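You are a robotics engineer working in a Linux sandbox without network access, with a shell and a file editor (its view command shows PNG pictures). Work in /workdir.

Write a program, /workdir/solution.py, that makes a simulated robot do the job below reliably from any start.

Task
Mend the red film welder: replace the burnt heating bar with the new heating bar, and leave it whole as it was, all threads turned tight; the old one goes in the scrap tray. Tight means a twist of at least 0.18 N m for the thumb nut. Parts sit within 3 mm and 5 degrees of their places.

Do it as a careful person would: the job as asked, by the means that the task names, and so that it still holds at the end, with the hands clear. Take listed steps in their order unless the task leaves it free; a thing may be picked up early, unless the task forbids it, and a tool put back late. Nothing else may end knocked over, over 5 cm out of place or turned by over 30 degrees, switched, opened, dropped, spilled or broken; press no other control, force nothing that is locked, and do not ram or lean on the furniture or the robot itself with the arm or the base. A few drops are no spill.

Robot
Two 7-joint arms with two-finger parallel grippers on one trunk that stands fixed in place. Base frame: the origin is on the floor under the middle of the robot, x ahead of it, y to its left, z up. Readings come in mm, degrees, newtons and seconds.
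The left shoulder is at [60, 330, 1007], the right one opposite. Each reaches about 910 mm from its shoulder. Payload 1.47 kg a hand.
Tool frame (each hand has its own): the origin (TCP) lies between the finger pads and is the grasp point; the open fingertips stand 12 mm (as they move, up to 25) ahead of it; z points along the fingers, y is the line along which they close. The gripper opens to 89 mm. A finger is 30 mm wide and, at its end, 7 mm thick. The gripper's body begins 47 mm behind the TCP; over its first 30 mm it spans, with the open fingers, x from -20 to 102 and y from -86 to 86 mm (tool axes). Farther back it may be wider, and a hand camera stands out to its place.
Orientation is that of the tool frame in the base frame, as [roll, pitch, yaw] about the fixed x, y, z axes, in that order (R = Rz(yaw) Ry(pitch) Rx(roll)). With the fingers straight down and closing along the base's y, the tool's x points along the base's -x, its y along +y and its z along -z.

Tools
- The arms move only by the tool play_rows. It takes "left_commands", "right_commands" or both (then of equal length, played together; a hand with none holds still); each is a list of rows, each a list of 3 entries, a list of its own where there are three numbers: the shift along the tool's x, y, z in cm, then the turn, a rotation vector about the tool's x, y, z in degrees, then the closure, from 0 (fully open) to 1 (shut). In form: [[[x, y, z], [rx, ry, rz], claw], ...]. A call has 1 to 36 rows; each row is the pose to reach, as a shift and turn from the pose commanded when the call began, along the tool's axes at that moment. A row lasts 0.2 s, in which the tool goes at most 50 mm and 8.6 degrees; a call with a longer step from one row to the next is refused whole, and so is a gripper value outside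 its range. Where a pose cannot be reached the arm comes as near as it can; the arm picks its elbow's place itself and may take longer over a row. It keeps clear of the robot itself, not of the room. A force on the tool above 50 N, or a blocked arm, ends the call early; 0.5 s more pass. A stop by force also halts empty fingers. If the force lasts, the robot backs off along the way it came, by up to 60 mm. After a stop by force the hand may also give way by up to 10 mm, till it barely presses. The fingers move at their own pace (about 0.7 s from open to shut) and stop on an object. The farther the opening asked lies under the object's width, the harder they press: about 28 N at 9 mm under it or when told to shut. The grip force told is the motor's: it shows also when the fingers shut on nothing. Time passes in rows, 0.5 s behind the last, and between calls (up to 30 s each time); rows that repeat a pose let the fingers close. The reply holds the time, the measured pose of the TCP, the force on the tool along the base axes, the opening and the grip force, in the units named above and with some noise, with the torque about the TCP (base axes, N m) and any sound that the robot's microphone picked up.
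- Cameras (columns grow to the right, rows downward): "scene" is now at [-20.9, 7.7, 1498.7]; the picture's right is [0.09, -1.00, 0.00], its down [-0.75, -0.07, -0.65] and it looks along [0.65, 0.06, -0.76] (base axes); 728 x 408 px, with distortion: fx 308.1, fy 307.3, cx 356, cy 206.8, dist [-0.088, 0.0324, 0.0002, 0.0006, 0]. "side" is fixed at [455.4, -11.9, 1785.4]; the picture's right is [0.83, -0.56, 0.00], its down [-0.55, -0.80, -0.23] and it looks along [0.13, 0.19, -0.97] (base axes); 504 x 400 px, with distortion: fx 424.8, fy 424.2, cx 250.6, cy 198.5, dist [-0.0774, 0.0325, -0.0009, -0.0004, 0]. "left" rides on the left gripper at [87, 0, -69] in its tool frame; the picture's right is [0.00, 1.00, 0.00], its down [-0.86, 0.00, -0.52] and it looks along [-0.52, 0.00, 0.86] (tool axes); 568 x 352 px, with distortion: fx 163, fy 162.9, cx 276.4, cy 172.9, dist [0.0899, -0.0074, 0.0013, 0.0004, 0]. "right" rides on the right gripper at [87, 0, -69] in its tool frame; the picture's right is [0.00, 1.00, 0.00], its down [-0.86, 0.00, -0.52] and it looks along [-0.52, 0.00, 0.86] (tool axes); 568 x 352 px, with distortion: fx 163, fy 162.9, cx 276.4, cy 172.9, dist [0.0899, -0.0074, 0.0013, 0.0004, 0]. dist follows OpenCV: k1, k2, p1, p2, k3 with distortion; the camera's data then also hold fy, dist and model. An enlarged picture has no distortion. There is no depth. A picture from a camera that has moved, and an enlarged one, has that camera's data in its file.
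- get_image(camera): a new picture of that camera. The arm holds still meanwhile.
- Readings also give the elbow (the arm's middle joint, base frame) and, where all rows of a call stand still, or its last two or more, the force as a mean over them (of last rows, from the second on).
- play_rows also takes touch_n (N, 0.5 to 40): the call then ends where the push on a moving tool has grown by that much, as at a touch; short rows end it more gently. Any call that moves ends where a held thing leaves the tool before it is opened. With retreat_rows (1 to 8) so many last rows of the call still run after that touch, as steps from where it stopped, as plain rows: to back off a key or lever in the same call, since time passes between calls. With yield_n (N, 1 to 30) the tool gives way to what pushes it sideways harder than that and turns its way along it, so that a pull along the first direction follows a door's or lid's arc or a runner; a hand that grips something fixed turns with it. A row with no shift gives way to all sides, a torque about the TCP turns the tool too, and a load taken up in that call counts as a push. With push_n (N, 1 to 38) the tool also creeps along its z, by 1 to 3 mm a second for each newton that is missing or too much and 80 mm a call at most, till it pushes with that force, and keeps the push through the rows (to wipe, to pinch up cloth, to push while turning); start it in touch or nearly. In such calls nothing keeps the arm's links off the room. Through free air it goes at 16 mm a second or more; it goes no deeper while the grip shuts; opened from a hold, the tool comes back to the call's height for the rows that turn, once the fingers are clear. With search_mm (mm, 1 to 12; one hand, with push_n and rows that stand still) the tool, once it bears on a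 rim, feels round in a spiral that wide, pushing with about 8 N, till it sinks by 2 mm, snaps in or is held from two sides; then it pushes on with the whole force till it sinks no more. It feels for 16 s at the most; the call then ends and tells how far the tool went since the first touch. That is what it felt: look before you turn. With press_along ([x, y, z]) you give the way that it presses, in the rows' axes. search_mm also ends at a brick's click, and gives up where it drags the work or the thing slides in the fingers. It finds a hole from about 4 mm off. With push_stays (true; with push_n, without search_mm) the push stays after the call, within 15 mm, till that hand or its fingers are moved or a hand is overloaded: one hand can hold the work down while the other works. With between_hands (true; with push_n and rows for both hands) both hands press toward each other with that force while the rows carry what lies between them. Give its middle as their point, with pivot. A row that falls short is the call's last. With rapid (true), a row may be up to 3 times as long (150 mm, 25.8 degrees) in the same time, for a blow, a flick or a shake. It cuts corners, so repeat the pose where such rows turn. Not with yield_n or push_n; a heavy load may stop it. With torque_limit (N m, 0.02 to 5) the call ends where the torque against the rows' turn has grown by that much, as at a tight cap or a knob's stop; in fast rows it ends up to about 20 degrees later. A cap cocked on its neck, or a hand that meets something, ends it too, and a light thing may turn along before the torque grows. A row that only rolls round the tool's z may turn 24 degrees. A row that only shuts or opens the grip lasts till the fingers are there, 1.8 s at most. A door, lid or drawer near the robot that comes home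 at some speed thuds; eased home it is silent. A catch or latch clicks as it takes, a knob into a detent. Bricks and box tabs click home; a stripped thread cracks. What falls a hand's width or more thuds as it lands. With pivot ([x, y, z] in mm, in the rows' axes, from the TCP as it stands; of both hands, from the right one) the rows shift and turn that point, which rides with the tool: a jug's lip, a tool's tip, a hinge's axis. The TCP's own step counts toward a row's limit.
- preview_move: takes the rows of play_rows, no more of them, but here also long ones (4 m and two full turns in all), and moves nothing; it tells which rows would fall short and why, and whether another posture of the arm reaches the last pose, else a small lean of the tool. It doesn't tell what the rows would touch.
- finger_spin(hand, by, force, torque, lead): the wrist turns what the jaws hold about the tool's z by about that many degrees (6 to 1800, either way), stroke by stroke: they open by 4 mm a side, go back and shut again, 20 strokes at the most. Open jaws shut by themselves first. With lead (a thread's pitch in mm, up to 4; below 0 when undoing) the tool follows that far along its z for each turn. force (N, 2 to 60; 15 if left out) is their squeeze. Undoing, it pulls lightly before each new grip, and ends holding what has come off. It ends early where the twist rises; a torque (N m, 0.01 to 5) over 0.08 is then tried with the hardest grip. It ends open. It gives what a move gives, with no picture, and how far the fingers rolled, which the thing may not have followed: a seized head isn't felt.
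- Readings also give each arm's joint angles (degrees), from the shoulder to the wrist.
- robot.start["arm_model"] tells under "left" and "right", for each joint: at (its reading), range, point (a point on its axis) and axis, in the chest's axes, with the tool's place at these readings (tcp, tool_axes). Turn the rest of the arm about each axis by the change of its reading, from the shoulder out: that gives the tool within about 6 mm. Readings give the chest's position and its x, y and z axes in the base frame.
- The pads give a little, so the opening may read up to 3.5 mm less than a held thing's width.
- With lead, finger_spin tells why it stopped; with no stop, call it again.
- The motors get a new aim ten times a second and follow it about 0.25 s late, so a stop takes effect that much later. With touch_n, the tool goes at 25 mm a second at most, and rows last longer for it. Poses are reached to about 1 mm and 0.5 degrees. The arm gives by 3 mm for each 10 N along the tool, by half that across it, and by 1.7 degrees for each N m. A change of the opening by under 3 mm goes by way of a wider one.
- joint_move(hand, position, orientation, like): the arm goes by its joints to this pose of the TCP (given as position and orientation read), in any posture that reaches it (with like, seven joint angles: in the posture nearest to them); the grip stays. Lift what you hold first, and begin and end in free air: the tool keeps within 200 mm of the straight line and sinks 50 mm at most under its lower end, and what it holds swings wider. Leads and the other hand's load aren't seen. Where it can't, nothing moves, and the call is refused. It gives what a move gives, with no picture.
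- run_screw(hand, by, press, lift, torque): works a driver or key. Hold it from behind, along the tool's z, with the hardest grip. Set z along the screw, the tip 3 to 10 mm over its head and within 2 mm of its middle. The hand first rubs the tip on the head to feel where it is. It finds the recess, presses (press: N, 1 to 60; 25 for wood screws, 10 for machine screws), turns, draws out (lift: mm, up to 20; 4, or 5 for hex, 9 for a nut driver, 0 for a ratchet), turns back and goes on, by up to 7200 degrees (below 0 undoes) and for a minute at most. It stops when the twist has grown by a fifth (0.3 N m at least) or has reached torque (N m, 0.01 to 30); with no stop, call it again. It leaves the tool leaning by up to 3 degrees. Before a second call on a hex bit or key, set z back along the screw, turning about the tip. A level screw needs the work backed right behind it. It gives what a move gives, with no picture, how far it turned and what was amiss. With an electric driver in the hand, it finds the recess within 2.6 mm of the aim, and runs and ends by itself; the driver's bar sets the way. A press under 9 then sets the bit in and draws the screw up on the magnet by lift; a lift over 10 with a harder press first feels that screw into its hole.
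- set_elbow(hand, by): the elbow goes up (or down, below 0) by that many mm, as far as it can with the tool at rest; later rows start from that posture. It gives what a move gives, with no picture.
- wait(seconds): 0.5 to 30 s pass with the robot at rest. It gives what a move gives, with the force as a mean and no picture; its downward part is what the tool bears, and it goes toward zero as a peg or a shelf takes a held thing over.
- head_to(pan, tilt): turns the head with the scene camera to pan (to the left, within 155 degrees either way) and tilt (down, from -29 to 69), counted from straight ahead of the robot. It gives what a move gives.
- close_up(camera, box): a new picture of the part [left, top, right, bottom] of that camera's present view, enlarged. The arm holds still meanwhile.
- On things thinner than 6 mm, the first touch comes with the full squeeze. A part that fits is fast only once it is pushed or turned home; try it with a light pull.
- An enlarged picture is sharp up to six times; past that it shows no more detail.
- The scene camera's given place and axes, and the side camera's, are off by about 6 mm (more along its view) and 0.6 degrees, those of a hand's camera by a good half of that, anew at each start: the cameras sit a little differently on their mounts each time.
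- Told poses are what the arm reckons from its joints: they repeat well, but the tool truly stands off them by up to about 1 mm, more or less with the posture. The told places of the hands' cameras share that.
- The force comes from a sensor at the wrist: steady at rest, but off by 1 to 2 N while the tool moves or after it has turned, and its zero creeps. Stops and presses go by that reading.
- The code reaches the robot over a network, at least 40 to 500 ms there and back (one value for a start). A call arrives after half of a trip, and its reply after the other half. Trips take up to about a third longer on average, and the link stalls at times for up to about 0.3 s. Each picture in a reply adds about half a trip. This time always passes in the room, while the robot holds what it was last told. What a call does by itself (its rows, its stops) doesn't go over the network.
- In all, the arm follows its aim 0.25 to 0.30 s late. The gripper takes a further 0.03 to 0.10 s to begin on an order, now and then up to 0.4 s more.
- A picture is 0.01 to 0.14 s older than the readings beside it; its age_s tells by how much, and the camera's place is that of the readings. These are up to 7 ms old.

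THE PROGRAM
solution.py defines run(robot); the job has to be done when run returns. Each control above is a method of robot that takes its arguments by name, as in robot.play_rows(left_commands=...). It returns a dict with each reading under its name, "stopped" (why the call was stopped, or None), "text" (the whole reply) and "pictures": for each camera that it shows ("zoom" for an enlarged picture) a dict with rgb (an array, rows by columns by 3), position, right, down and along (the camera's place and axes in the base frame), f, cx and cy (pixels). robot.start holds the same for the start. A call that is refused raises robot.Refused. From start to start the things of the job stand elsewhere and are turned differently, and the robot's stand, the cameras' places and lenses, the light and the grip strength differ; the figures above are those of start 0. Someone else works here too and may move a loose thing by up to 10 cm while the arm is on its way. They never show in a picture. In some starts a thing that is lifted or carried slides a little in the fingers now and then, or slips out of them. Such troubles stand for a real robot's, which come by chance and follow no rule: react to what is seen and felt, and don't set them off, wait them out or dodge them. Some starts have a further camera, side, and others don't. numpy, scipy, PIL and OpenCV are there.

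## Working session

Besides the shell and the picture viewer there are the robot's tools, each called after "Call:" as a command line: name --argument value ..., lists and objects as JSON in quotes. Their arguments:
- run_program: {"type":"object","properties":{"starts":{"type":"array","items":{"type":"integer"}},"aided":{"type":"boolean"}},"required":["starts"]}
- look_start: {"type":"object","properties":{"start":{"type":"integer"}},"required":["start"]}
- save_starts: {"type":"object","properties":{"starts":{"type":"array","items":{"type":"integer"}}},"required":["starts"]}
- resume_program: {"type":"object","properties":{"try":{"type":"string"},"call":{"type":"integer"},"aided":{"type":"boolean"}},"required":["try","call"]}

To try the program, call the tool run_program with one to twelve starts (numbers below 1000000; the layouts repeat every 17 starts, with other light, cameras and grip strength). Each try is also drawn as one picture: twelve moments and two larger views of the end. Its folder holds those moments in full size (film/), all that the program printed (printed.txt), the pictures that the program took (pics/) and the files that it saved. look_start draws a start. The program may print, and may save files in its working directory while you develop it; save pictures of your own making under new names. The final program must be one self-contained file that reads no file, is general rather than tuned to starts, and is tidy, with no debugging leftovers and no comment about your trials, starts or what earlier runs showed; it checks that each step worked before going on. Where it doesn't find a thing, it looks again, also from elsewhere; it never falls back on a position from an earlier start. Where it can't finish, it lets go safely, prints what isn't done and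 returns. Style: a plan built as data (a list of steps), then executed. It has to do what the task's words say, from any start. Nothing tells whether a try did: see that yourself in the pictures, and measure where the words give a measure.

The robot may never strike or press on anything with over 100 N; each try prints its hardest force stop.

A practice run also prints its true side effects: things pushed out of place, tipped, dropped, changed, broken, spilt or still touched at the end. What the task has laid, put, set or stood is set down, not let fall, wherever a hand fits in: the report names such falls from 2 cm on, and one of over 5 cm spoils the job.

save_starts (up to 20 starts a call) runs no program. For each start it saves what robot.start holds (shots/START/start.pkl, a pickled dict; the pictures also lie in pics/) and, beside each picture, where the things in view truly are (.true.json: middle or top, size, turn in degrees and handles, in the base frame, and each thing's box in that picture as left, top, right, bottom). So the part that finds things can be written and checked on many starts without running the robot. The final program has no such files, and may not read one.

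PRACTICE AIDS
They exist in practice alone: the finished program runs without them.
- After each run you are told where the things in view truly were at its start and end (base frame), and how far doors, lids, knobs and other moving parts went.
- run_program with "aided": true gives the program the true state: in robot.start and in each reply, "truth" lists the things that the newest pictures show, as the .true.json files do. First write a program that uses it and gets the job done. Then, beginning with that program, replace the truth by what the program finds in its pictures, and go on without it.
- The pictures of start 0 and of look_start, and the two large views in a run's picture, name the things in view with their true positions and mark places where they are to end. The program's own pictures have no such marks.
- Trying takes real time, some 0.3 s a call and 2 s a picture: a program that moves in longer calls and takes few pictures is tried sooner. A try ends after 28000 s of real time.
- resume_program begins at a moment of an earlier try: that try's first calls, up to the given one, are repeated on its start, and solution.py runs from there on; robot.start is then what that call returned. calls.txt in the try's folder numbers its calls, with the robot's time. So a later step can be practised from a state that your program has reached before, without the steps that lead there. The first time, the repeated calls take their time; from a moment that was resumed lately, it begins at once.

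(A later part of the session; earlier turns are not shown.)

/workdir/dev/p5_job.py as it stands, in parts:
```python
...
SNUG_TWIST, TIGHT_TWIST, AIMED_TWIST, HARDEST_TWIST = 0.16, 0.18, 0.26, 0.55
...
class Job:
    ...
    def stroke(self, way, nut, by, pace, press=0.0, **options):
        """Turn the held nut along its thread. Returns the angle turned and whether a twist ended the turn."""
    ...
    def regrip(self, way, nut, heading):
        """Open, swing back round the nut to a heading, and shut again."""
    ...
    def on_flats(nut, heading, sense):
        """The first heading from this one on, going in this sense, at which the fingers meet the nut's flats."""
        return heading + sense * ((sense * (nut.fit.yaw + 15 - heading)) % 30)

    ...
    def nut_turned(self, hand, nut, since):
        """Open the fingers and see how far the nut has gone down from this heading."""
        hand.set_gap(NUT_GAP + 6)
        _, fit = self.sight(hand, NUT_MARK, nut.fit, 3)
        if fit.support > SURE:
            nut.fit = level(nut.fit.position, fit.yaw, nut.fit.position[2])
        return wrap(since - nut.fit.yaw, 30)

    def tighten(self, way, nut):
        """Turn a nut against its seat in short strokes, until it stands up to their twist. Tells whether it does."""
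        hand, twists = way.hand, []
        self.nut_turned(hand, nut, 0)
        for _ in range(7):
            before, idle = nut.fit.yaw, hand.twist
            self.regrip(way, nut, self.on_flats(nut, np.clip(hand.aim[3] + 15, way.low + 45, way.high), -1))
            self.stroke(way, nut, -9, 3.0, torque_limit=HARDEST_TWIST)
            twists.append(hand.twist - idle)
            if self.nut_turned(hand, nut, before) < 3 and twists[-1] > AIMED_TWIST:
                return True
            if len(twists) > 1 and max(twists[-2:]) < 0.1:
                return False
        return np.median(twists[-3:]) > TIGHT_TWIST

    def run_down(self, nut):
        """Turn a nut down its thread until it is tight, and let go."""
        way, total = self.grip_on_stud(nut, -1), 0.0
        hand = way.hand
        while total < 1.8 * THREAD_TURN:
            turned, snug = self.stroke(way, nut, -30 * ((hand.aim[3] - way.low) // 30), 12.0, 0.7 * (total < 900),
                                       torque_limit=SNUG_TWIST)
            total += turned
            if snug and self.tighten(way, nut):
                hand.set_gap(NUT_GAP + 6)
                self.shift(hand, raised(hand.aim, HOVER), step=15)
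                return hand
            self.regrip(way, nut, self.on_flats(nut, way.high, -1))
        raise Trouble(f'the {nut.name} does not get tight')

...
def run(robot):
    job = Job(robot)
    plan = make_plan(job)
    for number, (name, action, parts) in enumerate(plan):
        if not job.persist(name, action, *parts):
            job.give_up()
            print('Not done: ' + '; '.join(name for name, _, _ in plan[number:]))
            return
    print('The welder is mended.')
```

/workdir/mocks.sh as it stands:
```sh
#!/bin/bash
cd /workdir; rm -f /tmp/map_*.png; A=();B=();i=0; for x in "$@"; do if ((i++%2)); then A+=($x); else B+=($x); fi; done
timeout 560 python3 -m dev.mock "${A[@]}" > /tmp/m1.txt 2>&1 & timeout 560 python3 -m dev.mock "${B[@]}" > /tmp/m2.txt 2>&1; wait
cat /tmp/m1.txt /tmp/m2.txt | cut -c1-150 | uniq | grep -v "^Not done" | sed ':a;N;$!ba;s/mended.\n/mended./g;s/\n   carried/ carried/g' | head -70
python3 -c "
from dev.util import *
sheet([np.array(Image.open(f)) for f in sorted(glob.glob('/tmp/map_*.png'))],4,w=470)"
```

```bash
cd /workdir; python3 -m dev.t_tight 034; grep "tighten\|0.55\|nut_turned  ->" runs/034_start97/trace.txt | sed 's/  */ /g; s/ J .*//; s/ t0.0 s0.00\/0.00//' | cut -c1-150 | paste - - | head -28; tail -14 runs/034_start97/trace.txt | sed 's/  */ /g; s/ J .*//' | cut -c1-170
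```

```text
034_97 O0 .05/8 .22/8 .25/6 .16/6 .26/5 .29/6 .32/4
034_97 O0 .33/5 .29/4 .34/4 .12/5 .12/11 .35/3 .20/8
034_97 O0 .13/1 .12/4 .32/-0
 0.0 > tighten [[right, 0, -111, 159], outer thumb nut]	 1002.1 < nut_turned -> -2.68 
 1007.6 c309 r n3 {'torque_limit': 0.55} [688.2, -57.0, 825.7] [-179.9, 0.0, -21.1] g27.2/28 F [-0.5, -0.4, -0.1] T [-0.08, 0.0, 0.05]	 1009.2 < nut_turned -> 7.62 
 1014.6 c313 r n3 {'torque_limit': 0.55} [688.1, -57.1, 825.7] [-179.9, 0.0, -28.7] g27.2/28 F [1.4, -0.4, 0.5] T [0.09, 0.02, 0.22]	 1016.1 < nut_turned -> 8.42 
 1021.3 c317 r n3 {'torque_limit': 0.55} [688.0, -57.2, 825.7] [-179.9, 0.1, -37.0] g27.2/27 F [0.2, -0.1, 0.4] T [-0.02, -0.03, 0.25]	 1022.9 < nut_turned -> 5.93 
 1028.6 c321 r n3 {'torque_limit': 0.55} [688.3, -57.4, 825.8] [179.9, 0.1, -43.2] g27.2/27 F [-1.5, -2.8, 2.6] T [-0.05, 0.02, 0.16]	 1030.2 < nut_turned -> 6.34 
 1035.5 c325 r n3 {'torque_limit': 0.55} [688.0, -57.3, 825.7] [-179.9, 0.2, -49.2] g27.2/28 F [0.7, -0.2, 0.3] T [-0.01, 0.09, 0.26]	 1037.1 < nut_turned -> 5.28 
 1042.7 c329 r n3 {'torque_limit': 0.55} [687.8, -56.9, 825.7] [179.9, 0.1, -54.5] g27.2/28 F [-2.4, -1.7, 0.1] T [0.13, 0.04, 0.29]	 1044.7 < nut_turned -> 5.53 
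 1049.9 c333 r n3 {'torque_limit': 0.55} [688.0, -57.4, 825.6] [180.0, 0.2, -60.0] g27.2/28 F [-4.4, -1.7, 0.7] T [0.09, 0.05, 0.32]	 1051.5 < nut_turned -> 4.27 
 1051.5 < tighten -> True cpu 2.8	 1051.5 > tighten [[right, 0, -111, 159], outer thumb nut]
 1053.9 < nut_turned -> 10.84 	 1059.1 c339 r n3 {'torque_limit': 0.55} [687.8, -57.0, 825.7] [179.9, 0.0, -64.2] g27.2/28 F [-3.6, -0.6, 1.0] T [-0.03, 0.08, 0.33]
 1061.1 < nut_turned -> 5.10 	 1066.8 c343 r n3 {'torque_limit': 0.55} [687.8, -56.9, 825.7] [179.9, -0.1, -69.7] g27.2/28 F [-5.5, -1.8, 2.1] T [-0.04, -0.06, 0.29]
 1068.8 < nut_turned -> 4.44 	 1074.2 c347 r n3 {'torque_limit': 0.55} [687.9, -56.9, 825.6] [179.9, 0.3, -74.0] g27.2/28 F [-5.0, -2.4, 2.2] T [0.05, 0.03, 0.34]
 1075.9 c348 r n2 [688.7, -56.7, 825.6] [179.8, -0.2, -74.6] g43.2/0 F [-0.55, -0.47, 0.1] T [0.01, 0.04, 0.0]	 1075.9 < nut_turned -> 3.72 
 1080.8 c351 r n3 {'torque_limit': 0.55} [687.9, -57.1, 825.6] [180.0, 0.1, -78.2] g27.2/28 F [0.1, -0.5, -0.1] T [0.03, 0.0, 0.12]	 1082.4 < nut_turned -> 5.28 
 1087.6 c355 r n3 {'torque_limit': 0.55} [688.0, -57.2, 825.5] [-180.0, 0.1, -83.3] g26.8/28 F [-3.2, -1.6, 0.6] T [0.11, 0.03, 0.12]	 1089.2 < nut_turned -> 11.28 
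 1094.7 c359 r n3 {'torque_limit': 0.55} [687.8, -57.0, 825.2] [179.9, -0.1, -94.2] g27.6/28 F [-4.6, -1.8, 0.7] T [-0.03, -0.06, 0.35]	 1096.7 < nut_turned -> 3.10 
 1102.2 c363 r n3 {'torque_limit': 0.55} [687.6, -56.9, 825.3] [179.8, -0.2, -97.6] g27.2/28 F [-4.2, -1.3, -0.1] T [0.0, -0.01, 0.2]	 1103.9 < nut_turned -> 7.76 
 1103.9 < tighten -> True cpu 2.7	 1103.9 > tighten [[right, 0, -111, 159], outer thumb nut]
 1106.3 < nut_turned -> -8.33 	 1111.9 c369 r n3 {'torque_limit': 0.55} [687.8, -56.5, 825.4] [179.9, 0.3, -75.6] g27.6/28 F [-3.9, -0.1, 0.4] T [0.02, 0.02, 0.13]
 1113.9 < nut_turned -> 0.93 	 1119.5 c373 r n3 {'torque_limit': 0.55} [687.6, -56.1, 825.5] [179.9, 0.1, -76.6] g27.6/28 F [-3.9, 0.1, 0.5] T [0.21, -0.04, 0.12]
 1121.5 < nut_turned -> 3.66 	 1126.8 c377 r n3 {'torque_limit': 0.55} [688.0, -57.3, 825.8] [179.9, 0.1, -80.1] g27.6/28 F [-0.8, -0.5, 0.0] T [0.05, -0.08, 0.32]
 1128.5 < nut_turned -> -0.22 	 1128.5 < tighten -> True cpu 1.2
 1133.4 c381 r n2 [687.9, -57.3, 825.4] [-179.8, 0.0, -67.7] g27.2/28 F [0.3, -0.9, 0.2] T [0.12, -0.08, -0.25]
 1133.4 truth thumb nut [688.0, -57.0, 807.0] -175.0 0
 1134.8 c382 r n2 [687.9, -57.4, 825.5] [-179.8, 0.1, -63.7] g27.2/28 F [0.1, 0.1, 0.2] T [-0.13, 0.06, -0.38]
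 1134.8 truth thumb nut [688.0, -57.0, 807.0] -173.0 0
 1136.2 c383 r n2 [688.0, -57.4, 825.4] [-179.9, 0.1, -59.8] g27.6/28 F [-1.1, -0.1, 1.1] T [0.1, -0.05, -0.31]
 1136.2 truth thumb nut [688.0, -57.0, 807.0] -171.0 0
 1137.7 c384 r n2 [688.1, -57.5, 825.4] [-179.9, 0.1, -55.7] g27.6/28 F [-0.1, 0.3, 0.1] T [0.0, -0.04, -0.29]
 1139.0 c385 r n2 [688.1, -57.4, 825.4] [-179.8, 0.0, -51.6] g28.1/28 F [0.0, -0.5, 0.9] T [0.04, -0.06, -0.2]
 1139.0 truth thumb nut [688.0, -57.0, 807.0] -170.0 0
 1140.4 c386 r n2 [688.1, -57.4, 825.5] [-179.8, 0.0, -47.5] g28.1/28 F [0.6, -0.6, -0.1] T [0.06, 0.04, -0.09]
 1141.8 c387 r n2 [688.0, -57.3, 825.5] [-179.8, 0.0, -43.4] g27.6/28 F [-0.3, 0.1, 0.9] T [-0.05, 0.01, -0.15]
 1141.8 truth thumb nut [688.0, -57.0, 807.0] -169.0 0
 1143.3 c388 r n2 [688.1, -57.3, 825.5] [-179.9, 0.0, -39.4] g27.6/28 F [0.7, 0.0, -0.1] T [0.02, 0.07, -0.11]
 1143.3 truth thumb nut [687.0, -57.0, 807.0] -169.0 0
```

```bash
cd /workdir && export OMP_NUM_THREADS=1 && ./py <<'E'
from dev.ed import *
cut(J,"    def tighten(self, way, nut):","    def run_down(self, nut):",'''    def tighten(self, way, nut):
        """Turn a nut against its seat in short strokes, until it stands still under them. Tells whether it does."""
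        hand, twists, turns = way.hand, [], []
        self.nut_turned(hand, nut, 0)
        for _ in range(30):
            before, idle = nut.fit.yaw, hand.twist
            self.regrip(way, nut, self.on_flats(nut, np.clip(hand.aim[3] + 15, way.low + 45, way.high), -1))
            self.stroke(way, nut, -9, 3.0, torque_limit=HARDEST_TWIST)
            twists.append(hand.twist - idle)
            turns.append(self.nut_turned(hand, nut, before))
            if len(turns) > 1 and max(turns[-2:]) < 3 and max(twists[-2:]) > AIMED_TWIST:
                return True
            if len(twists) > 1 and max(twists[-2:]) < 0.1:
                return False
        return np.median(twists[-5:]) > TIGHT_TWIST

''')
E
grep -n "def nut_turned" -A8 dev/p5_job.py; ./mocks.sh 0 4 5 13 | sed 's/The welder is //; s/ relays.*\] carried/ carried/'; python3 - <<'E'
import re
print([l.strip()[:90] for l in open('/tmp/mock0.txt') if 'tighten' in l or 'nut_turned  ->' in l][:12])
E
```

```text
619:    def nut_turned(self, hand, nut, since):
620-        """Open the fingers and see how far the nut has gone down from this heading."""
621-        hand.set_gap(NUT_GAP + 6)
622-        _, fit = self.sight(hand, NUT_MARK, nut.fit, 3)
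623-        if fit.support > SURE:
624-            nut.fit = level(nut.fit.position, fit.yaw, nut.fit.position[2])
625-        return wrap(since - nut.fit.yaw, 30)
626-
627-    def tighten(self, way, nut):
===== 4 mended.   t=811 cpu 52 carried 4010 mm, off board {'burntbar': (32, 2)}
===== 13 mended.   t=738 cpu 50 carried 3951 mm, off board {}
===== 0 mended.   t=747 cpu 54 carried 3526 mm, off board {}
===== 5 mended.   t=755 cpu 43 carried 3632 mm, off board {}
['578.9     > tighten [[left, 0, -155, 60], thumb nut at the hinge]', '580.6       < nut_turned  -> 9.00', '586.3       < nut_turned  -> 0.00', '592.0       < nut_turned  -> 0.00', '592.0     < tighten  -> True', '720.0     > tighten [[left, 0, -170, 100], outer thumb nut]', '721.7       < nut_turned  -> 9.00', '727.4       < nut_turned  -> 0.00', '733.1       < nut_turned  -> -0.00', '733.1     < tighten  -> True']
```

```bash
cd /workdir; ls dev; ls runs | tail -5; wc -l dev/p*.py; cat build.sh
```

```text
base.py
ds.py
e1.py
ed.py
fk.py
h_drops.py
h_flip.py
lib.py
mock.py
mont.py
old_p3.py
p0_head.py
p1_hand.py
p2_vision.py
p3_parts.py
p4_bench.py
p5_job.py
p9_debug.py
t_bar.py
t_cls.py
t_cls2.py
t_false.py
t_false2.py
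t_geo.py
t_lum.py
t_n2.py
t_n3.py
t_nudge.py
t_nut.py
t_score.py
t_space.py
t_survey.py
t_tight.py
util.py
031_start96
031_start97
032_start86
033_start86
034_start97
   165 dev/p0_head.py
   300 dev/p1_hand.py
   554 dev/p2_vision.py
   279 dev/p3_parts.py
   413 dev/p4_bench.py
   835 dev/p5_job.py
   178 dev/p9_debug.py
  2724 total
#!/bin/sh
cd /workdir && cat dev/p0_head.py dev/p1_hand.py dev/p2_vision.py dev/p3_parts.py dev/p4_bench.py dev/p5_job.py "$@" > solution.py && python3 -m py_compile solution.py && wc -l solution.py
```

```bash
cd /workdir; cp -r dev dev_bak_2205; ./build.sh dev/p9_debug.py; cat dev/p9_debug.py | head -80
```

```text
2724 solution.py


# ================================================================ development aids
import pickle, time, traceback, sys
LOG, TEXT, CLOCK = [], [], [0.0]
np.set_printoptions(precision=2, suppress=True, linewidth=200)
def say(*a):
    TEXT.append('%7.1f ' % CLOCK[0] + ' '.join(str(x) for x in a))
def brief(x):
    if isinstance(x, Fit): return 'Fit(%s y%.1f t%.1f s%.2f/%.2f)' % (x.position, x.yaw, x.tilt, x.support, x.seen)
    if isinstance(x, Carry): return 'Carry(%.0f %s hold %s to %s %s)' % (x.cost, brief(x.hand), brief(x.hold), brief(x.target), 'RELAY' * x.relay)
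    if isinstance(x, Nudge): return 'Nudge(%s %s by %s moves %s)' % (x.hand.name, x.pose.round(), x.shift.round(), [p.name for p in x.outcome])
    if isinstance(x, Handover): return 'Handover(%.0f %s %s)' % (x.cost, brief(x.giver), x.pose)
    if isinstance(x, Strokes): return '[%s, %d, %.0f, %.0f]' % (x.hand.name, x.lean, x.low, x.high)
    if isinstance(x, list) and x and isinstance(x[0], tuple) and len(x) > 5: return 'options'
    if isinstance(x, (Part, Hand)): return x.name
    if isinstance(x, (tuple, list)): return '[' + ', '.join(brief(y) for y in x[:5]) + ']'
    if isinstance(x, (float, np.floating)): return '%.2f' % x
    if isinstance(x, np.ndarray) and x.size > 8: return '...'
    if isinstance(x, (View, Mark, Outline, Box)) or callable(x): return '.'
    return str(x)
def packed(v):
    p = {k: x for k, x in v.picture.items() if k != 'rgb'}
    return dict(p=p, png=cv2.imencode('.png', v.rgb)[1], free=cv2.imencode('.png', v.free)[1], position=v.position, axes=v.axes, hand=getattr(v, 'dbg', None))
def plain(x):
    if isinstance(x, Fit): return ('fit', x.position, x.axes, x.support, x.seen)
    if isinstance(x, View): return packed(x)
    if isinstance(x, Mark): return [k for k, v in globals().items() if v is x][0]
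    if isinstance(x, (Part, Hand)): return x.name
    if isinstance(x, (list, tuple)): return [plain(y) for y in x]
    return None if callable(x) or isinstance(x, (Job, Bench, Strokes)) else x
DEPTH = [0]
def traced(f, name, keep=False, enter=False):
    def g(*a, **k):
        args = [x for x in a if not isinstance(x, (Job, Bench))]
        if enter: say('  ' * DEPTH[0] + '>', name, brief(args))
        DEPTH[0] += 1; t0 = time.process_time()
        try:
            r = f(*a, **k)
        except Trouble as e:
            say('  ' * (DEPTH[0] - 1) + '!', name, e); raise
        finally:
            DEPTH[0] -= 1
        dt = time.process_time() - t0
        if keep: LOG.append((name, CLOCK[0], plain(args), plain(r)))
        if not enter or r is not None: say('  ' * DEPTH[0] + ('#%d' % (len(LOG) - 1) if keep else '<'), name, '' if enter else brief(args), '->', brief(r), 'cpu %.1f' % dt if dt > 1 else '')
        return r
    return g
_look = Hand.look
def look(self, *a, **k):
    v = _look(self, *a, **k); v.dbg = (self.name, self.pose.copy(), self.gap, self.camera_fix.copy(), plain(self.held), plain(self.hold)); return v
Hand.look = look
_mark_find = Mark.find
Stud.find = traced(Stud.find, 'find', True)
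_traced_find = traced(_mark_find, 'find', True)
Mark.find = lambda self, *a: (_mark_find if isinstance(self, Stud) else _traced_find)(self, *a)
for n in ('find_welder', 'find_tray', 'find_board', 'find_rails', 'search_part'):
    globals()[n] = traced(globals()[n], n, True)
_solve = solve_camera
def solve_camera(s, g):
    r = _solve(s, g); say('      camera', r[0], brief(r[1]), r[2]); return r
_sightings = fit_sightings
def fit_sightings(*a):
    r = _sightings(*a); say('      sightings', brief(r)); return r
for n in ('plan_strokes', 'plan_fetch', 'plan_nudge', 'plan_handover'):
    setattr(Bench, n, traced(getattr(Bench, n), n))
for n, f in list(vars(Job).items()):
    if callable(f) and not isinstance(f, staticmethod) and n not in ('__init__', 'check_move', 'park', 'hands_for', 'attempt', 'persist', 'whereabouts', 'guesses', 'was_empty', 'scene_picture', 'seat_pose', 'shift', 'travel', 'go', 'holder', 'other', 'turning_pose', 'hole_rims', 'sight', 'leave_out_known', 'scene_close_up', 'go_to_see', 'feel', 'regrip', 'stroke', 'on_flats', 'look_from_above'):
        setattr(Job, n, traced(f, n, enter=True))
def true_of(job, part, near):
    key = 'thumb nut' if part.is_nut else part.name
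    ts = [t for t in job.robot.last if t['name'] == key and 'centre' in t]
    return min(ts, key=lambda t: np.linalg.norm(np.array(t['centre']) - near)) if ts else None
def middle(part, fit): return fit.place([0, 0, -part.size[2] / 2])
_held = Job.measure_held
def measure_held(self, hand):
    before = hand.hold; _held(self, hand); d = hand.hold.within(before); part = hand.held; now = hand.hold.on(hand.frame)
    t = true_of(self, part, middle(part, now))
    err = (middle(part, now) - t['centre']) @ now.axes if t else None
    say('HELD', part.name.split()[0], 'unseen' if hand.hold is before else '', 'change', d.position.round(1), 't%.1f' % d.tilt, 'err', t and err.round(1), 'tilt %.1f/%s' % (now.tilt, t and t['tilt']))
```

Call:
run_program --starts '[98,99,100,101,102,103,104,105,106,107,108,109]' --aided false

```text
start 98: the program ran to its end; ended at 1531 s after 709 calls; force stops 0; side effects: cover nut on the floor; picture: runs/035_start98/film.png
truly, at the start (base frame, mm): red film welder middle [736.0, 215.0, 785.0], turned -96.0 degrees; new heating bar middle [723.0, -97.0, 754.0], turned -90.0 degrees; bar cover middle [733.0, 186.0, 796.0], turned -96.0 degrees; thumb nut middle [743.0, 280.0, 807.0], turned -96.0 degrees; thumb nut middle [723.0, 91.0, 807.0], turned -96.0 degrees; burnt heating bar middle [733.0, 186.0, 788.0], turned -96.0 degrees; scrap tray top [587.0, 448.0, 744.0], turned -90.0 degrees; film welder arm middle [757.0, 402.0, 962.0], turned to 112.0 degrees (shut 0.0, open 112.0); scrap tray middle [587.0, 448.0, 752.0], turned -90.0 degrees; welder repair board middle [693.0, 188.0, 740.0], turned -90.0 degrees
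truly, at the end (base frame, mm): red film welder middle [736.0, 216.0, 785.0], turned -96.0 degrees; new heating bar middle [733.0, 186.0, 788.0], turned -97.0 degrees; bar cover middle [733.0, 185.0, 796.0], turned -96.0 degrees; thumb nut middle [743.0, 280.0, 807.0], turned 142.0 degrees; thumb nut middle [-1615.0, 1927.0, 14.0], turned 165.0 degrees; burnt heating bar middle [585.0, 447.0, 748.0], turned 90.0 degrees; scrap tray top [587.0, 448.0, 744.0], turned -90.0 degrees; scrap tray middle [587.0, 448.0, 752.0], turned -90.0 degrees
truly, parts that move: film welder arm turns from 0 (shut) to 112 (open) degrees: 112 at the start, 112 to 112 on the way, 112 at the end
take off the bar cover: the bar cover slipped out of the fingers
put the burnt heating bar in the scrap tray: the burnt heating bar slipped out of the fingers
screw on the thumb nut at the hinge: the thumb nut at the hinge slipped out of the fingers
screw on the outer thumb nut: the outer thumb nut slipped out of the fingers
screw on the outer thumb nut: the outer thumb nut slipped out of the fingers
screw on the outer thumb nut: the outer thumb nut slipped out of the fingers
screw on the outer thumb nut: the outer thumb nut is not to be seen
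screw on the outer thumb nut: the outer thumb nut is not to be seen
screw on the outer thumb nut: the outer thumb nut is not to be seen
Not done: screw on the outer thumb nut; take the hands clear
t=1531

start 99: the program ran to its end; ended at 821 s after 376 calls; force stops 0; side effects: none; picture: runs/035_start99/film.png
truly, at the start (base frame, mm): red film welder middle [606.0, -76.0, 785.0], turned -97.0 degrees; new heating bar middle [721.0, -317.0, 754.0], turned -89.0 degrees; bar cover middle [603.0, -105.0, 796.0], turned -97.0 degrees; thumb nut middle [614.0, -11.0, 807.0], turned -97.0 degrees; thumb nut middle [591.0, -200.0, 807.0], turned -97.0 degrees; burnt heating bar middle [603.0, -105.0, 788.0], turned -97.0 degrees; scrap tray top [579.0, 226.0, 744.0], turned -89.0 degrees; film welder arm middle [629.0, 111.0, 962.0], turned to 112.0 degrees (shut 0.0, open 112.0); scrap tray middle [579.0, 226.0, 752.0], turned -89.0 degrees; welder repair board middle [687.0, -33.0, 740.0], turned -89.0 degrees
truly, at the end (base frame, mm): red film welder middle [606.0, -76.0, 785.0], turned -97.0 degrees; new heating bar middle [601.0, -105.0, 788.0], turned -97.0 degrees; bar cover middle [602.0, -105.0, 796.0], turned -97.0 degrees; thumb nut middle [614.0, -11.0, 807.0], turned -7.0 degrees; thumb nut middle [590.0, -200.0, 807.0], turned -12.0 degrees; burnt heating bar middle [575.0, 225.0, 748.0], turned -90.0 degrees; scrap tray top [579.0, 226.0, 744.0], turned -89.0 degrees
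truly, parts that move: film welder arm turns from 0 (shut) to 112 (open) degrees: 112 at the start, 112 to 112 on the way, 112 at the end
The welder is mended.
t=821

start 100: the program ran to its end; ended at 1198 s after 450 calls; force stops 0; side effects: none; picture: runs/035_start100/film.png
truly, at the start (base frame, mm): red film welder middle [710.0, 158.0, 785.0], turned -87.0 degrees; new heating bar middle [710.0, -134.0, 754.0], turned -88.0 degrees; bar cover middle [712.0, 128.0, 796.0], turned -87.0 degrees; thumb nut middle [707.0, 222.0, 807.0], turned -87.0 degrees; thumb nut middle [717.0, 33.0, 807.0], turned -87.0 degrees; burnt heating bar middle [712.0, 128.0, 788.0], turned -87.0 degrees; scrap tray top [554.0, 406.0, 744.0], turned -88.0 degrees; film welder arm middle [701.0, 345.0, 962.0], turned to 112.0 degrees (shut 0.0, open 112.0); scrap tray middle [554.0, 406.0, 752.0], turned -88.0 degrees; welder repair board middle [669.0, 150.0, 740.0], turned -88.0 degrees
truly, at the end (base frame, mm): red film welder middle [711.0, 158.0, 785.0], turned -87.0 degrees; new heating bar middle [714.0, 127.0, 788.0], turned -87.0 degrees; bar cover middle [713.0, 127.0, 796.0], turned -87.0 degrees; thumb nut middle [708.0, 222.0, 807.0], turned 122.0 degrees; thumb nut middle [718.0, 33.0, 807.0], turned -57.0 degrees; burnt heating bar middle [552.0, 405.0, 748.0], turned 92.0 degrees; scrap tray top [554.0, 406.0, 744.0], turned -88.0 degrees; scrap tray middle [554.0, 406.0, 752.0], turned -88.0 degrees; film welder arm middle [701.0, 345.0, 962.0], turned to 112.0 degrees (shut 0.0, open 112.0)
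truly, parts that move: film welder arm turns from 0 (shut) to 112 (open) degrees: 112 at the start, 112 to 112 on the way, 112 at the end
The welder is mended.
t=1197

start 101: the program ran to its end; ended at 1065 s after 436 calls; force stops 0; side effects: none; picture: runs/035_start101/film.png
truly, at the start (base frame, mm): red film welder middle [723.0, 156.0, 785.0], turned -86.0 degrees; new heating bar middle [723.0, -256.0, 754.0], turned -91.0 degrees; bar cover middle [725.0, 126.0, 796.0], turned -86.0 degrees; thumb nut middle [719.0, 221.0, 807.0], turned -86.0 degrees; thumb nut middle [732.0, 32.0, 807.0], turned -86.0 degrees; burnt heating bar middle [725.0, 126.0, 788.0], turned -86.0 degrees; scrap tray top [593.0, 291.0, 744.0], turned -91.0 degrees; film welder arm middle [710.0, 344.0, 962.0], turned to 112.0 degrees (shut 0.0, open 112.0); scrap tray middle [593.0, 291.0, 752.0], turned -91.0 degrees; welder repair board middle [695.0, 30.0, 740.0], turned -91.0 degrees
truly, at the end (base frame, mm): red film welder middle [723.0, 156.0, 785.0], turned -86.0 degrees; new heating bar middle [725.0, 126.0, 788.0], turned -87.0 degrees; bar cover middle [725.0, 126.0, 796.0], turned -86.0 degrees; thumb nut middle [719.0, 221.0, 807.0], turned -60.0 degrees; thumb nut middle [731.0, 31.0, 807.0], turned 33.0 degrees; burnt heating bar middle [591.0, 293.0, 748.0], turned -91.0 degrees; scrap tray top [593.0, 291.0, 744.0], turned -91.0 degrees; film welder arm middle [711.0, 343.0, 962.0], turned to 112.0 degrees (shut 0.0, open 112.0)
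truly, parts that move: film welder arm turns from 0 (shut) to 112 (open) degrees: 112 at the start, 112 to 112 on the way, 112 at the end
The welder is mended.
t=1064

start 102: the program ran to its end; ended at 920 s after 394 calls; force stops 0; side effects: none; picture: runs/035_start102/film.png
truly, at the start (base frame, mm): red film welder middle [615.0, 63.0, 785.0], turned -90.0 degrees; new heating bar middle [691.0, -177.0, 754.0], turned -90.0 degrees; bar cover middle [615.0, 33.0, 796.0], turned -90.0 degrees; thumb nut middle [615.0, 128.0, 807.0], turned -90.0 degrees; thumb nut middle [616.0, -62.0, 807.0], turned -90.0 degrees; burnt heating bar middle [615.0, 33.0, 788.0], turned -90.0 degrees; scrap tray top [556.0, 368.0, 744.0], turned -90.0 degrees; film welder arm middle [615.0, 250.0, 962.0], turned to 112.0 degrees (shut 0.0, open 112.0); scrap tray middle [556.0, 368.0, 752.0], turned -90.0 degrees; welder repair board middle [661.0, 108.0, 740.0], turned -90.0 degrees
truly, at the end (base frame, mm): red film welder middle [593.0, 69.0, 785.0], turned -99.0 degrees; new heating bar middle [588.0, 41.0, 788.0], turned -100.0 degrees; bar cover middle [587.0, 40.0, 796.0], turned -99.0 degrees; thumb nut middle [603.0, 133.0, 807.0], turned -60.0 degrees; thumb nut middle [572.0, -54.0, 807.0], turned 21.0 degrees; burnt heating bar middle [554.0, 367.0, 748.0], turned 90.0 degrees; scrap tray top [556.0, 368.0, 744.0], turned -90.0 degrees; film welder arm middle [623.0, 255.0, 962.0], turned to 112.0 degrees (shut 0.0, open 112.0); scrap tray middle [556.0, 368.0, 752.0], turned -90.0 degrees
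truly, parts that move: film welder arm turns from 0 (shut) to 112 (open) degrees: 112 at the start, 111.1 to 112 on the way, 112 at the end
screw on the thumb nut at the hinge: the left hand was stopped: stopped in row 2 (left hand): the arm was blocked (forearm on something outside); the commanded pose is now the measured one
screw on the thumb nut at the hinge: the left arm falls short
The welder is mended.
t=920

start 103: the program ran to its end; ended at 376 s after 196 calls; force stops 0; side effects: none; picture: runs/035_start103/film.png
truly, at the start (base frame, mm): red film welder middle [623.0, -5.0, 785.0], turned -97.0 degrees; new heating bar middle [714.0, -244.0, 754.0], turned -88.0 degrees; bar cover middle [619.0, -35.0, 796.0], turned -97.0 degrees; thumb nut middle [631.0, 59.0, 807.0], turned -97.0 degrees; thumb nut middle [607.0, -129.0, 807.0], turned -97.0 degrees; burnt heating bar middle [619.0, -35.0, 788.0], turned -97.0 degrees; scrap tray top [559.0, 296.0, 744.0], turned -88.0 degrees; film welder arm middle [646.0, 181.0, 962.0], turned to 112.0 degrees (shut 0.0, open 112.0); scrap tray middle [559.0, 296.0, 752.0], turned -88.0 degrees
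truly, at the end (base frame, mm): red film welder middle [623.0, -5.0, 785.0], turned -97.0 degrees; new heating bar middle [714.0, -244.0, 754.0], turned -88.0 degrees; bar cover middle [619.0, -35.0, 796.0], turned -97.0 degrees; thumb nut middle [538.0, 83.0, 747.0], turned -118.0 degrees; thumb nut middle [541.0, 4.0, 747.0], turned -179.0 degrees; burnt heating bar middle [619.0, -35.0, 788.0], turned -97.0 degrees; scrap tray top [559.0, 296.0, 744.0], turned -88.0 degrees; scrap tray middle [559.0, 296.0, 752.0], turned -88.0 degrees
truly, parts that move: film welder arm turns from 0 (shut) to 112 (open) degrees: 112 at the start, 112 to 112 on the way, 112 at the end
take off the bar cover: the fingers did not get the bar cover
take off the bar cover: the fingers did not get the bar cover
take off the bar cover: the fingers did not get the bar cover
take off the bar cover: the fingers did not get the bar cover
take off the bar cover: the fingers did not get the bar cover
take off the bar cover: the fingers did not get the bar cover
Not done: take off the bar cover; put the burnt heating bar in the scrap tray; fit the new heating bar; fit the bar cover; screw on the thumb nut at the hinge; screw on the outer thumb nut; take the hands clear
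t=376

start 104: the program ran to its end; ended at 1015 s after 391 calls; force stops 0; side effects: none; picture: runs/035_start104/film.png
truly, at the start (base frame, mm): red film welder middle [741.0, 171.0, 785.0], turned -76.0 degrees; new heating bar middle [705.0, -103.0, 754.0], turned -92.0 degrees; bar cover middle [748.0, 142.0, 796.0], turned -76.0 degrees; thumb nut middle [726.0, 235.0, 807.0], turned -76.0 degrees; thumb nut middle [770.0, 50.0, 807.0], turned -76.0 degrees; burnt heating bar middle [748.0, 142.0, 788.0], turned -76.0 degrees; scrap tray top [586.0, 445.0, 744.0], turned -92.0 degrees; film welder arm middle [697.0, 354.0, 962.0], turned to 112.0 degrees (shut 0.0, open 112.0); scrap tray middle [586.0, 445.0, 752.0], turned -92.0 degrees; welder repair board middle [684.0, 182.0, 740.0], turned -92.0 degrees
truly, at the end (base frame, mm): red film welder middle [740.0, 171.0, 785.0], turned -77.0 degrees; new heating bar middle [747.0, 142.0, 788.0], turned -77.0 degrees; bar cover middle [748.0, 142.0, 796.0], turned -77.0 degrees; thumb nut middle [725.0, 235.0, 807.0], turned -48.0 degrees; thumb nut middle [770.0, 50.0, 807.0], turned -77.0 degrees; burnt heating bar middle [585.0, 447.0, 748.0], turned 87.0 degrees; scrap tray top [586.0, 445.0, 744.0], turned -92.0 degrees; scrap tray middle [586.0, 445.0, 752.0], turned -92.0 degrees; film welder arm middle [697.0, 354.0, 962.0], turned to 112.0 degrees (shut 0.0, open 112.0)
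truly, parts that move: film welder arm turns from 0 (shut) to 112 (open) degrees: 112 at the start, 112 to 112 on the way, 112 at the end
The welder is mended.
t=1014

start 105: the program ran to its end; ended at 2406 s after 819 calls; force stops 0; side effects: none; picture: runs/035_start105/film.png
truly, at the start (base frame, mm): red film welder middle [721.0, 186.0, 785.0], turned -79.0 degrees; new heating bar middle [722.0, -192.0, 754.0], turned -89.0 degrees; bar cover middle [727.0, 156.0, 796.0], turned -79.0 degrees; thumb nut middle [710.0, 250.0, 807.0], turned -79.0 degrees; thumb nut middle [744.0, 63.0, 807.0], turned -79.0 degrees; burnt heating bar middle [727.0, 156.0, 788.0], turned -79.0 degrees; scrap tray top [574.0, 349.0, 744.0], turned -89.0 degrees; film welder arm middle [687.0, 371.0, 962.0], turned to 112.0 degrees (shut 0.0, open 112.0); scrap tray middle [574.0, 349.0, 752.0], turned -89.0 degrees; welder repair board middle [685.0, 92.0, 740.0], turned -89.0 degrees
truly, at the end (base frame, mm): red film welder middle [721.0, 185.0, 785.0], turned -80.0 degrees; new heating bar middle [677.0, -172.0, 754.0], turned -89.0 degrees; bar cover middle [635.0, 17.0, 744.0], turned -89.0 degrees; thumb nut middle [550.0, 52.0, 747.0], turned -179.0 degrees; thumb nut middle [549.0, 132.0, 747.0], turned -29.0 degrees; burnt heating bar middle [573.0, 348.0, 748.0], turned 91.0 degrees; scrap tray top [574.0, 349.0, 744.0], turned -89.0 degrees; film welder arm middle [687.0, 370.0, 962.0], turned to 112.0 degrees (shut 0.0, open 112.0); scrap tray middle [574.0, 349.0, 752.0], turned -89.0 degrees
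truly, parts that move: film welder arm turns from 0 (shut) to 112 (open) degrees: 112 at the start, 112 to 112 on the way, 112 at the end
fit the new heating bar: the new heating bar could not be picked up
fit the new heating bar: the new heating bar could not be picked up
fit the new heating bar: the new heating bar could not be picked up
fit the new heating bar: the new heating bar could not be picked up
fit the new heating bar: the new heating bar could not be picked up
fit the new heating bar: the new heating bar could not be picked up
Not done: fit the new heating bar; fit the bar cover; screw on the thumb nut at the hinge; screw on the outer thumb nut; take the hands clear
t=2406

start 106: the program ran to its end; ended at 942 s after 438 calls; force stops 0; side effects: none; picture: runs/035_start106/film.png
truly, at the start (base frame, mm): red film welder middle [701.0, -124.0, 785.0], turned -76.0 degrees; new heating bar middle [812.0, -356.0, 754.0], turned -89.0 degrees; bar cover middle [709.0, -153.0, 796.0], turned -76.0 degrees; thumb nut middle [685.0, -61.0, 807.0], turned -76.0 degrees; thumb nut middle [732.0, -245.0, 807.0], turned -76.0 degrees; burnt heating bar middle [709.0, -153.0, 788.0], turned -76.0 degrees; scrap tray top [666.0, 186.0, 744.0], turned -89.0 degrees; film welder arm middle [655.0, 58.0, 962.0], turned to 112.0 degrees (shut 0.0, open 112.0); scrap tray middle [666.0, 186.0, 752.0], turned -89.0 degrees
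truly, at the end (base frame, mm): red film welder middle [702.0, -124.0, 785.0], turned -76.0 degrees; new heating bar middle [710.0, -152.0, 788.0], turned -76.0 degrees; bar cover middle [710.0, -153.0, 796.0], turned -76.0 degrees; thumb nut middle [686.0, -61.0, 807.0], turned -19.0 degrees; thumb nut middle [733.0, -245.0, 807.0], turned 13.0 degrees; burnt heating bar middle [669.0, 187.0, 748.0], turned -89.0 degrees; scrap tray top [666.0, 186.0, 744.0], turned -89.0 degrees
truly, parts that move: film welder arm turns from 0 (shut) to 112 (open) degrees: 112 at the start, 112 to 112 on the way, 112 at the end
take off the thumb nut at the hinge: the thumb nut at the hinge slipped out of the fingers
put the burnt heating bar in the scrap tray: the burnt heating bar slipped out of the fingers
The welder is mended.
t=942

start 107: the program ran to its end; ended at 780 s after 367 calls; force stops 0; side effects: none; picture: runs/035_start107/film.png
truly, at the start (base frame, mm): red film welder middle [720.0, 140.0, 785.0], turned -109.0 degrees; new heating bar middle [709.0, -202.0, 754.0], turned -91.0 degrees; bar cover middle [710.0, 111.0, 796.0], turned -109.0 degrees; thumb nut middle [741.0, 201.0, 807.0], turned -109.0 degrees; thumb nut middle [679.0, 22.0, 807.0], turned -109.0 degrees; burnt heating bar middle [710.0, 111.0, 788.0], turned -109.0 degrees; scrap tray top [587.0, 346.0, 744.0], turned -91.0 degrees; welder repair board middle [686.0, 83.0, 740.0], turned -91.0 degrees; scrap tray middle [587.0, 346.0, 752.0], turned -91.0 degrees; film welder arm middle [782.0, 317.0, 962.0], turned to 112.0 degrees (shut 0.0, open 112.0)
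truly, at the end (base frame, mm): red film welder middle [719.0, 140.0, 785.0], turned -109.0 degrees; new heating bar middle [708.0, 111.0, 788.0], turned -109.0 degrees; bar cover middle [709.0, 111.0, 796.0], turned -109.0 degrees; thumb nut middle [740.0, 201.0, 807.0], turned -53.0 degrees; thumb nut middle [678.0, 22.0, 807.0], turned -23.0 degrees; burnt heating bar middle [584.0, 347.0, 748.0], turned -92.0 degrees; scrap tray top [587.0, 346.0, 744.0], turned -91.0 degrees; scrap tray middle [587.0, 346.0, 752.0], turned -91.0 degrees
truly, parts that move: film welder arm turns from 0 (shut) to 112 (open) degrees: 112 at the start, 112 to 112 on the way, 112 at the end
The welder is mended.
t=780

start 108: the program ran to its end; ended at 872 s after 367 calls; force stops 0; side effects: none; picture: runs/035_start108/film.png
truly, at the start (base frame, mm): red film welder middle [720.0, 234.0, 785.0], turned -102.0 degrees; new heating bar middle [727.0, -174.0, 754.0], turned -91.0 degrees; bar cover middle [713.0, 205.0, 796.0], turned -102.0 degrees; thumb nut middle [734.0, 298.0, 807.0], turned -102.0 degrees; thumb nut middle [693.0, 112.0, 807.0], turned -102.0 degrees; burnt heating bar middle [713.0, 205.0, 788.0], turned -102.0 degrees; scrap tray top [598.0, 372.0, 744.0], turned -91.0 degrees; welder repair board middle [700.0, 111.0, 740.0], turned -91.0 degrees; scrap tray middle [598.0, 372.0, 752.0], turned -91.0 degrees; film welder arm middle [760.0, 417.0, 962.0], turned to 112.0 degrees (shut 0.0, open 112.0)
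truly, at the end (base frame, mm): red film welder middle [719.0, 234.0, 785.0], turned -103.0 degrees; new heating bar middle [712.0, 204.0, 788.0], turned -103.0 degrees; bar cover middle [713.0, 204.0, 796.0], turned -103.0 degrees; thumb nut middle [734.0, 297.0, 807.0], turned -43.0 degrees; thumb nut middle [692.0, 112.0, 807.0], turned -14.0 degrees; burnt heating bar middle [594.0, 372.0, 748.0], turned -92.0 degrees; scrap tray top [598.0, 372.0, 744.0], turned -91.0 degrees; scrap tray middle [598.0, 372.0, 752.0], turned -91.0 degrees
truly, parts that move: film welder arm turns from 0 (shut) to 112 (open) degrees: 112 at the start, 112 to 112 on the way, 112 at the end
The welder is mended.
t=872

start 109: the program ran to its end; ended at 1095 s after 462 calls; force stops 0; side effects: none; picture: runs/035_start109/film.png
truly, at the start (base frame, mm): red film welder middle [720.0, 126.0, 785.0], turned -89.0 degrees; new heating bar middle [724.0, -229.0, 754.0], turned -90.0 degrees; bar cover middle [720.0, 96.0, 796.0], turned -89.0 degrees; thumb nut middle [719.0, 191.0, 807.0], turned -89.0 degrees; thumb nut middle [722.0, 1.0, 807.0], turned -89.0 degrees; burnt heating bar middle [720.0, 96.0, 788.0], turned -89.0 degrees; scrap tray top [585.0, 315.0, 744.0], turned -90.0 degrees; film welder arm middle [717.0, 314.0, 962.0], turned to 112.0 degrees (shut 0.0, open 112.0); scrap tray middle [585.0, 315.0, 752.0], turned -90.0 degrees; welder repair board middle [692.0, 55.0, 740.0], turned -90.0 degrees
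truly, at the end (base frame, mm): red film welder middle [719.0, 126.0, 785.0], turned -90.0 degrees; new heating bar middle [718.0, 96.0, 788.0], turned -90.0 degrees; bar cover middle [719.0, 96.0, 796.0], turned -90.0 degrees; thumb nut middle [718.0, 191.0, 807.0], turned -59.0 degrees; thumb nut middle [719.0, 1.0, 807.0], turned 30.0 degrees; burnt heating bar middle [583.0, 316.0, 748.0], turned -90.0 degrees; scrap tray top [585.0, 315.0, 744.0], turned -90.0 degrees
truly, parts that move: film welder arm turns from 0 (shut) to 112 (open) degrees: 112 at the start, 112 to 112 on the way, 112 at the end
put the burnt heating bar in the scrap tray: the burnt heating bar slipped out of the fingers
The welder is mended.
t=1095
```

```bash
cd /workdir; ls runs | tail -12; cat tt.sh; grep -n "take off the bar cover\|take_off_cover\|did not get" runs/035_start103/trace.txt | head; wc -l runs/035_start103/trace.txt
```

```text
035_start100
035_start101
035_start102
035_start103
035_start104
035_start105
035_start106
035_start107
035_start108
035_start109
035_start98
035_start99
#!/bin/sh
# tt.sh RUN PATTERN [lines] [skip]: compact trace from a pattern on, without plain moves
awk -v s="$2" 'index($0,s){on=1} on' runs/$1/trace.txt | grep -v "${T:-truth}\|< look_from\|< fetch\|> look_from\| find \[\|search_part\|> measure_in_space\|< measure_in_space\|measure_lying\|sightings\| camera \[\|< measure_anew" | sed 's/  */ /g; s/ t0.0 s0.00\/0.00//g; s/ s0.00\/0.00//g; s/Fit//g; s/\[ /[/g; s/ \]/]/g; s/stopped in row/row/; s/ T \[.*\] *$//; s/thumb nut at the hinge/inner/g; s/outer thumb nut/outer/g; s/ heating bar//g; s/\[left, right\], .*\] ->/->/; s/, .press_along.*}/}/' | grep -v " c[0-9]* [lr] n[0-9]* \[" | cut -c1-150 | tail -n +${4:-1} | head -${3:-60}
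230:  304.2       ! take the fingers did not get the bar cover
231:  304.2     ! pick the fingers did not get the bar cover
232:  304.2   ! fetch the fingers did not get the bar cover
233:  304.2 ! lay_aside the fingers did not get the bar cover
257:  317.2       ! take the fingers did not get the bar cover
258:  317.2     ! pick the fingers did not get the bar cover
259:  317.2   ! fetch the fingers did not get the bar cover
260:  317.2 ! lay_aside the fingers did not get the bar cover
284:  330.0       ! take the fingers did not get the bar cover
285:  330.0     ! pick the fingers did not get the bar cover
373 runs/035_start103/trace.txt
```

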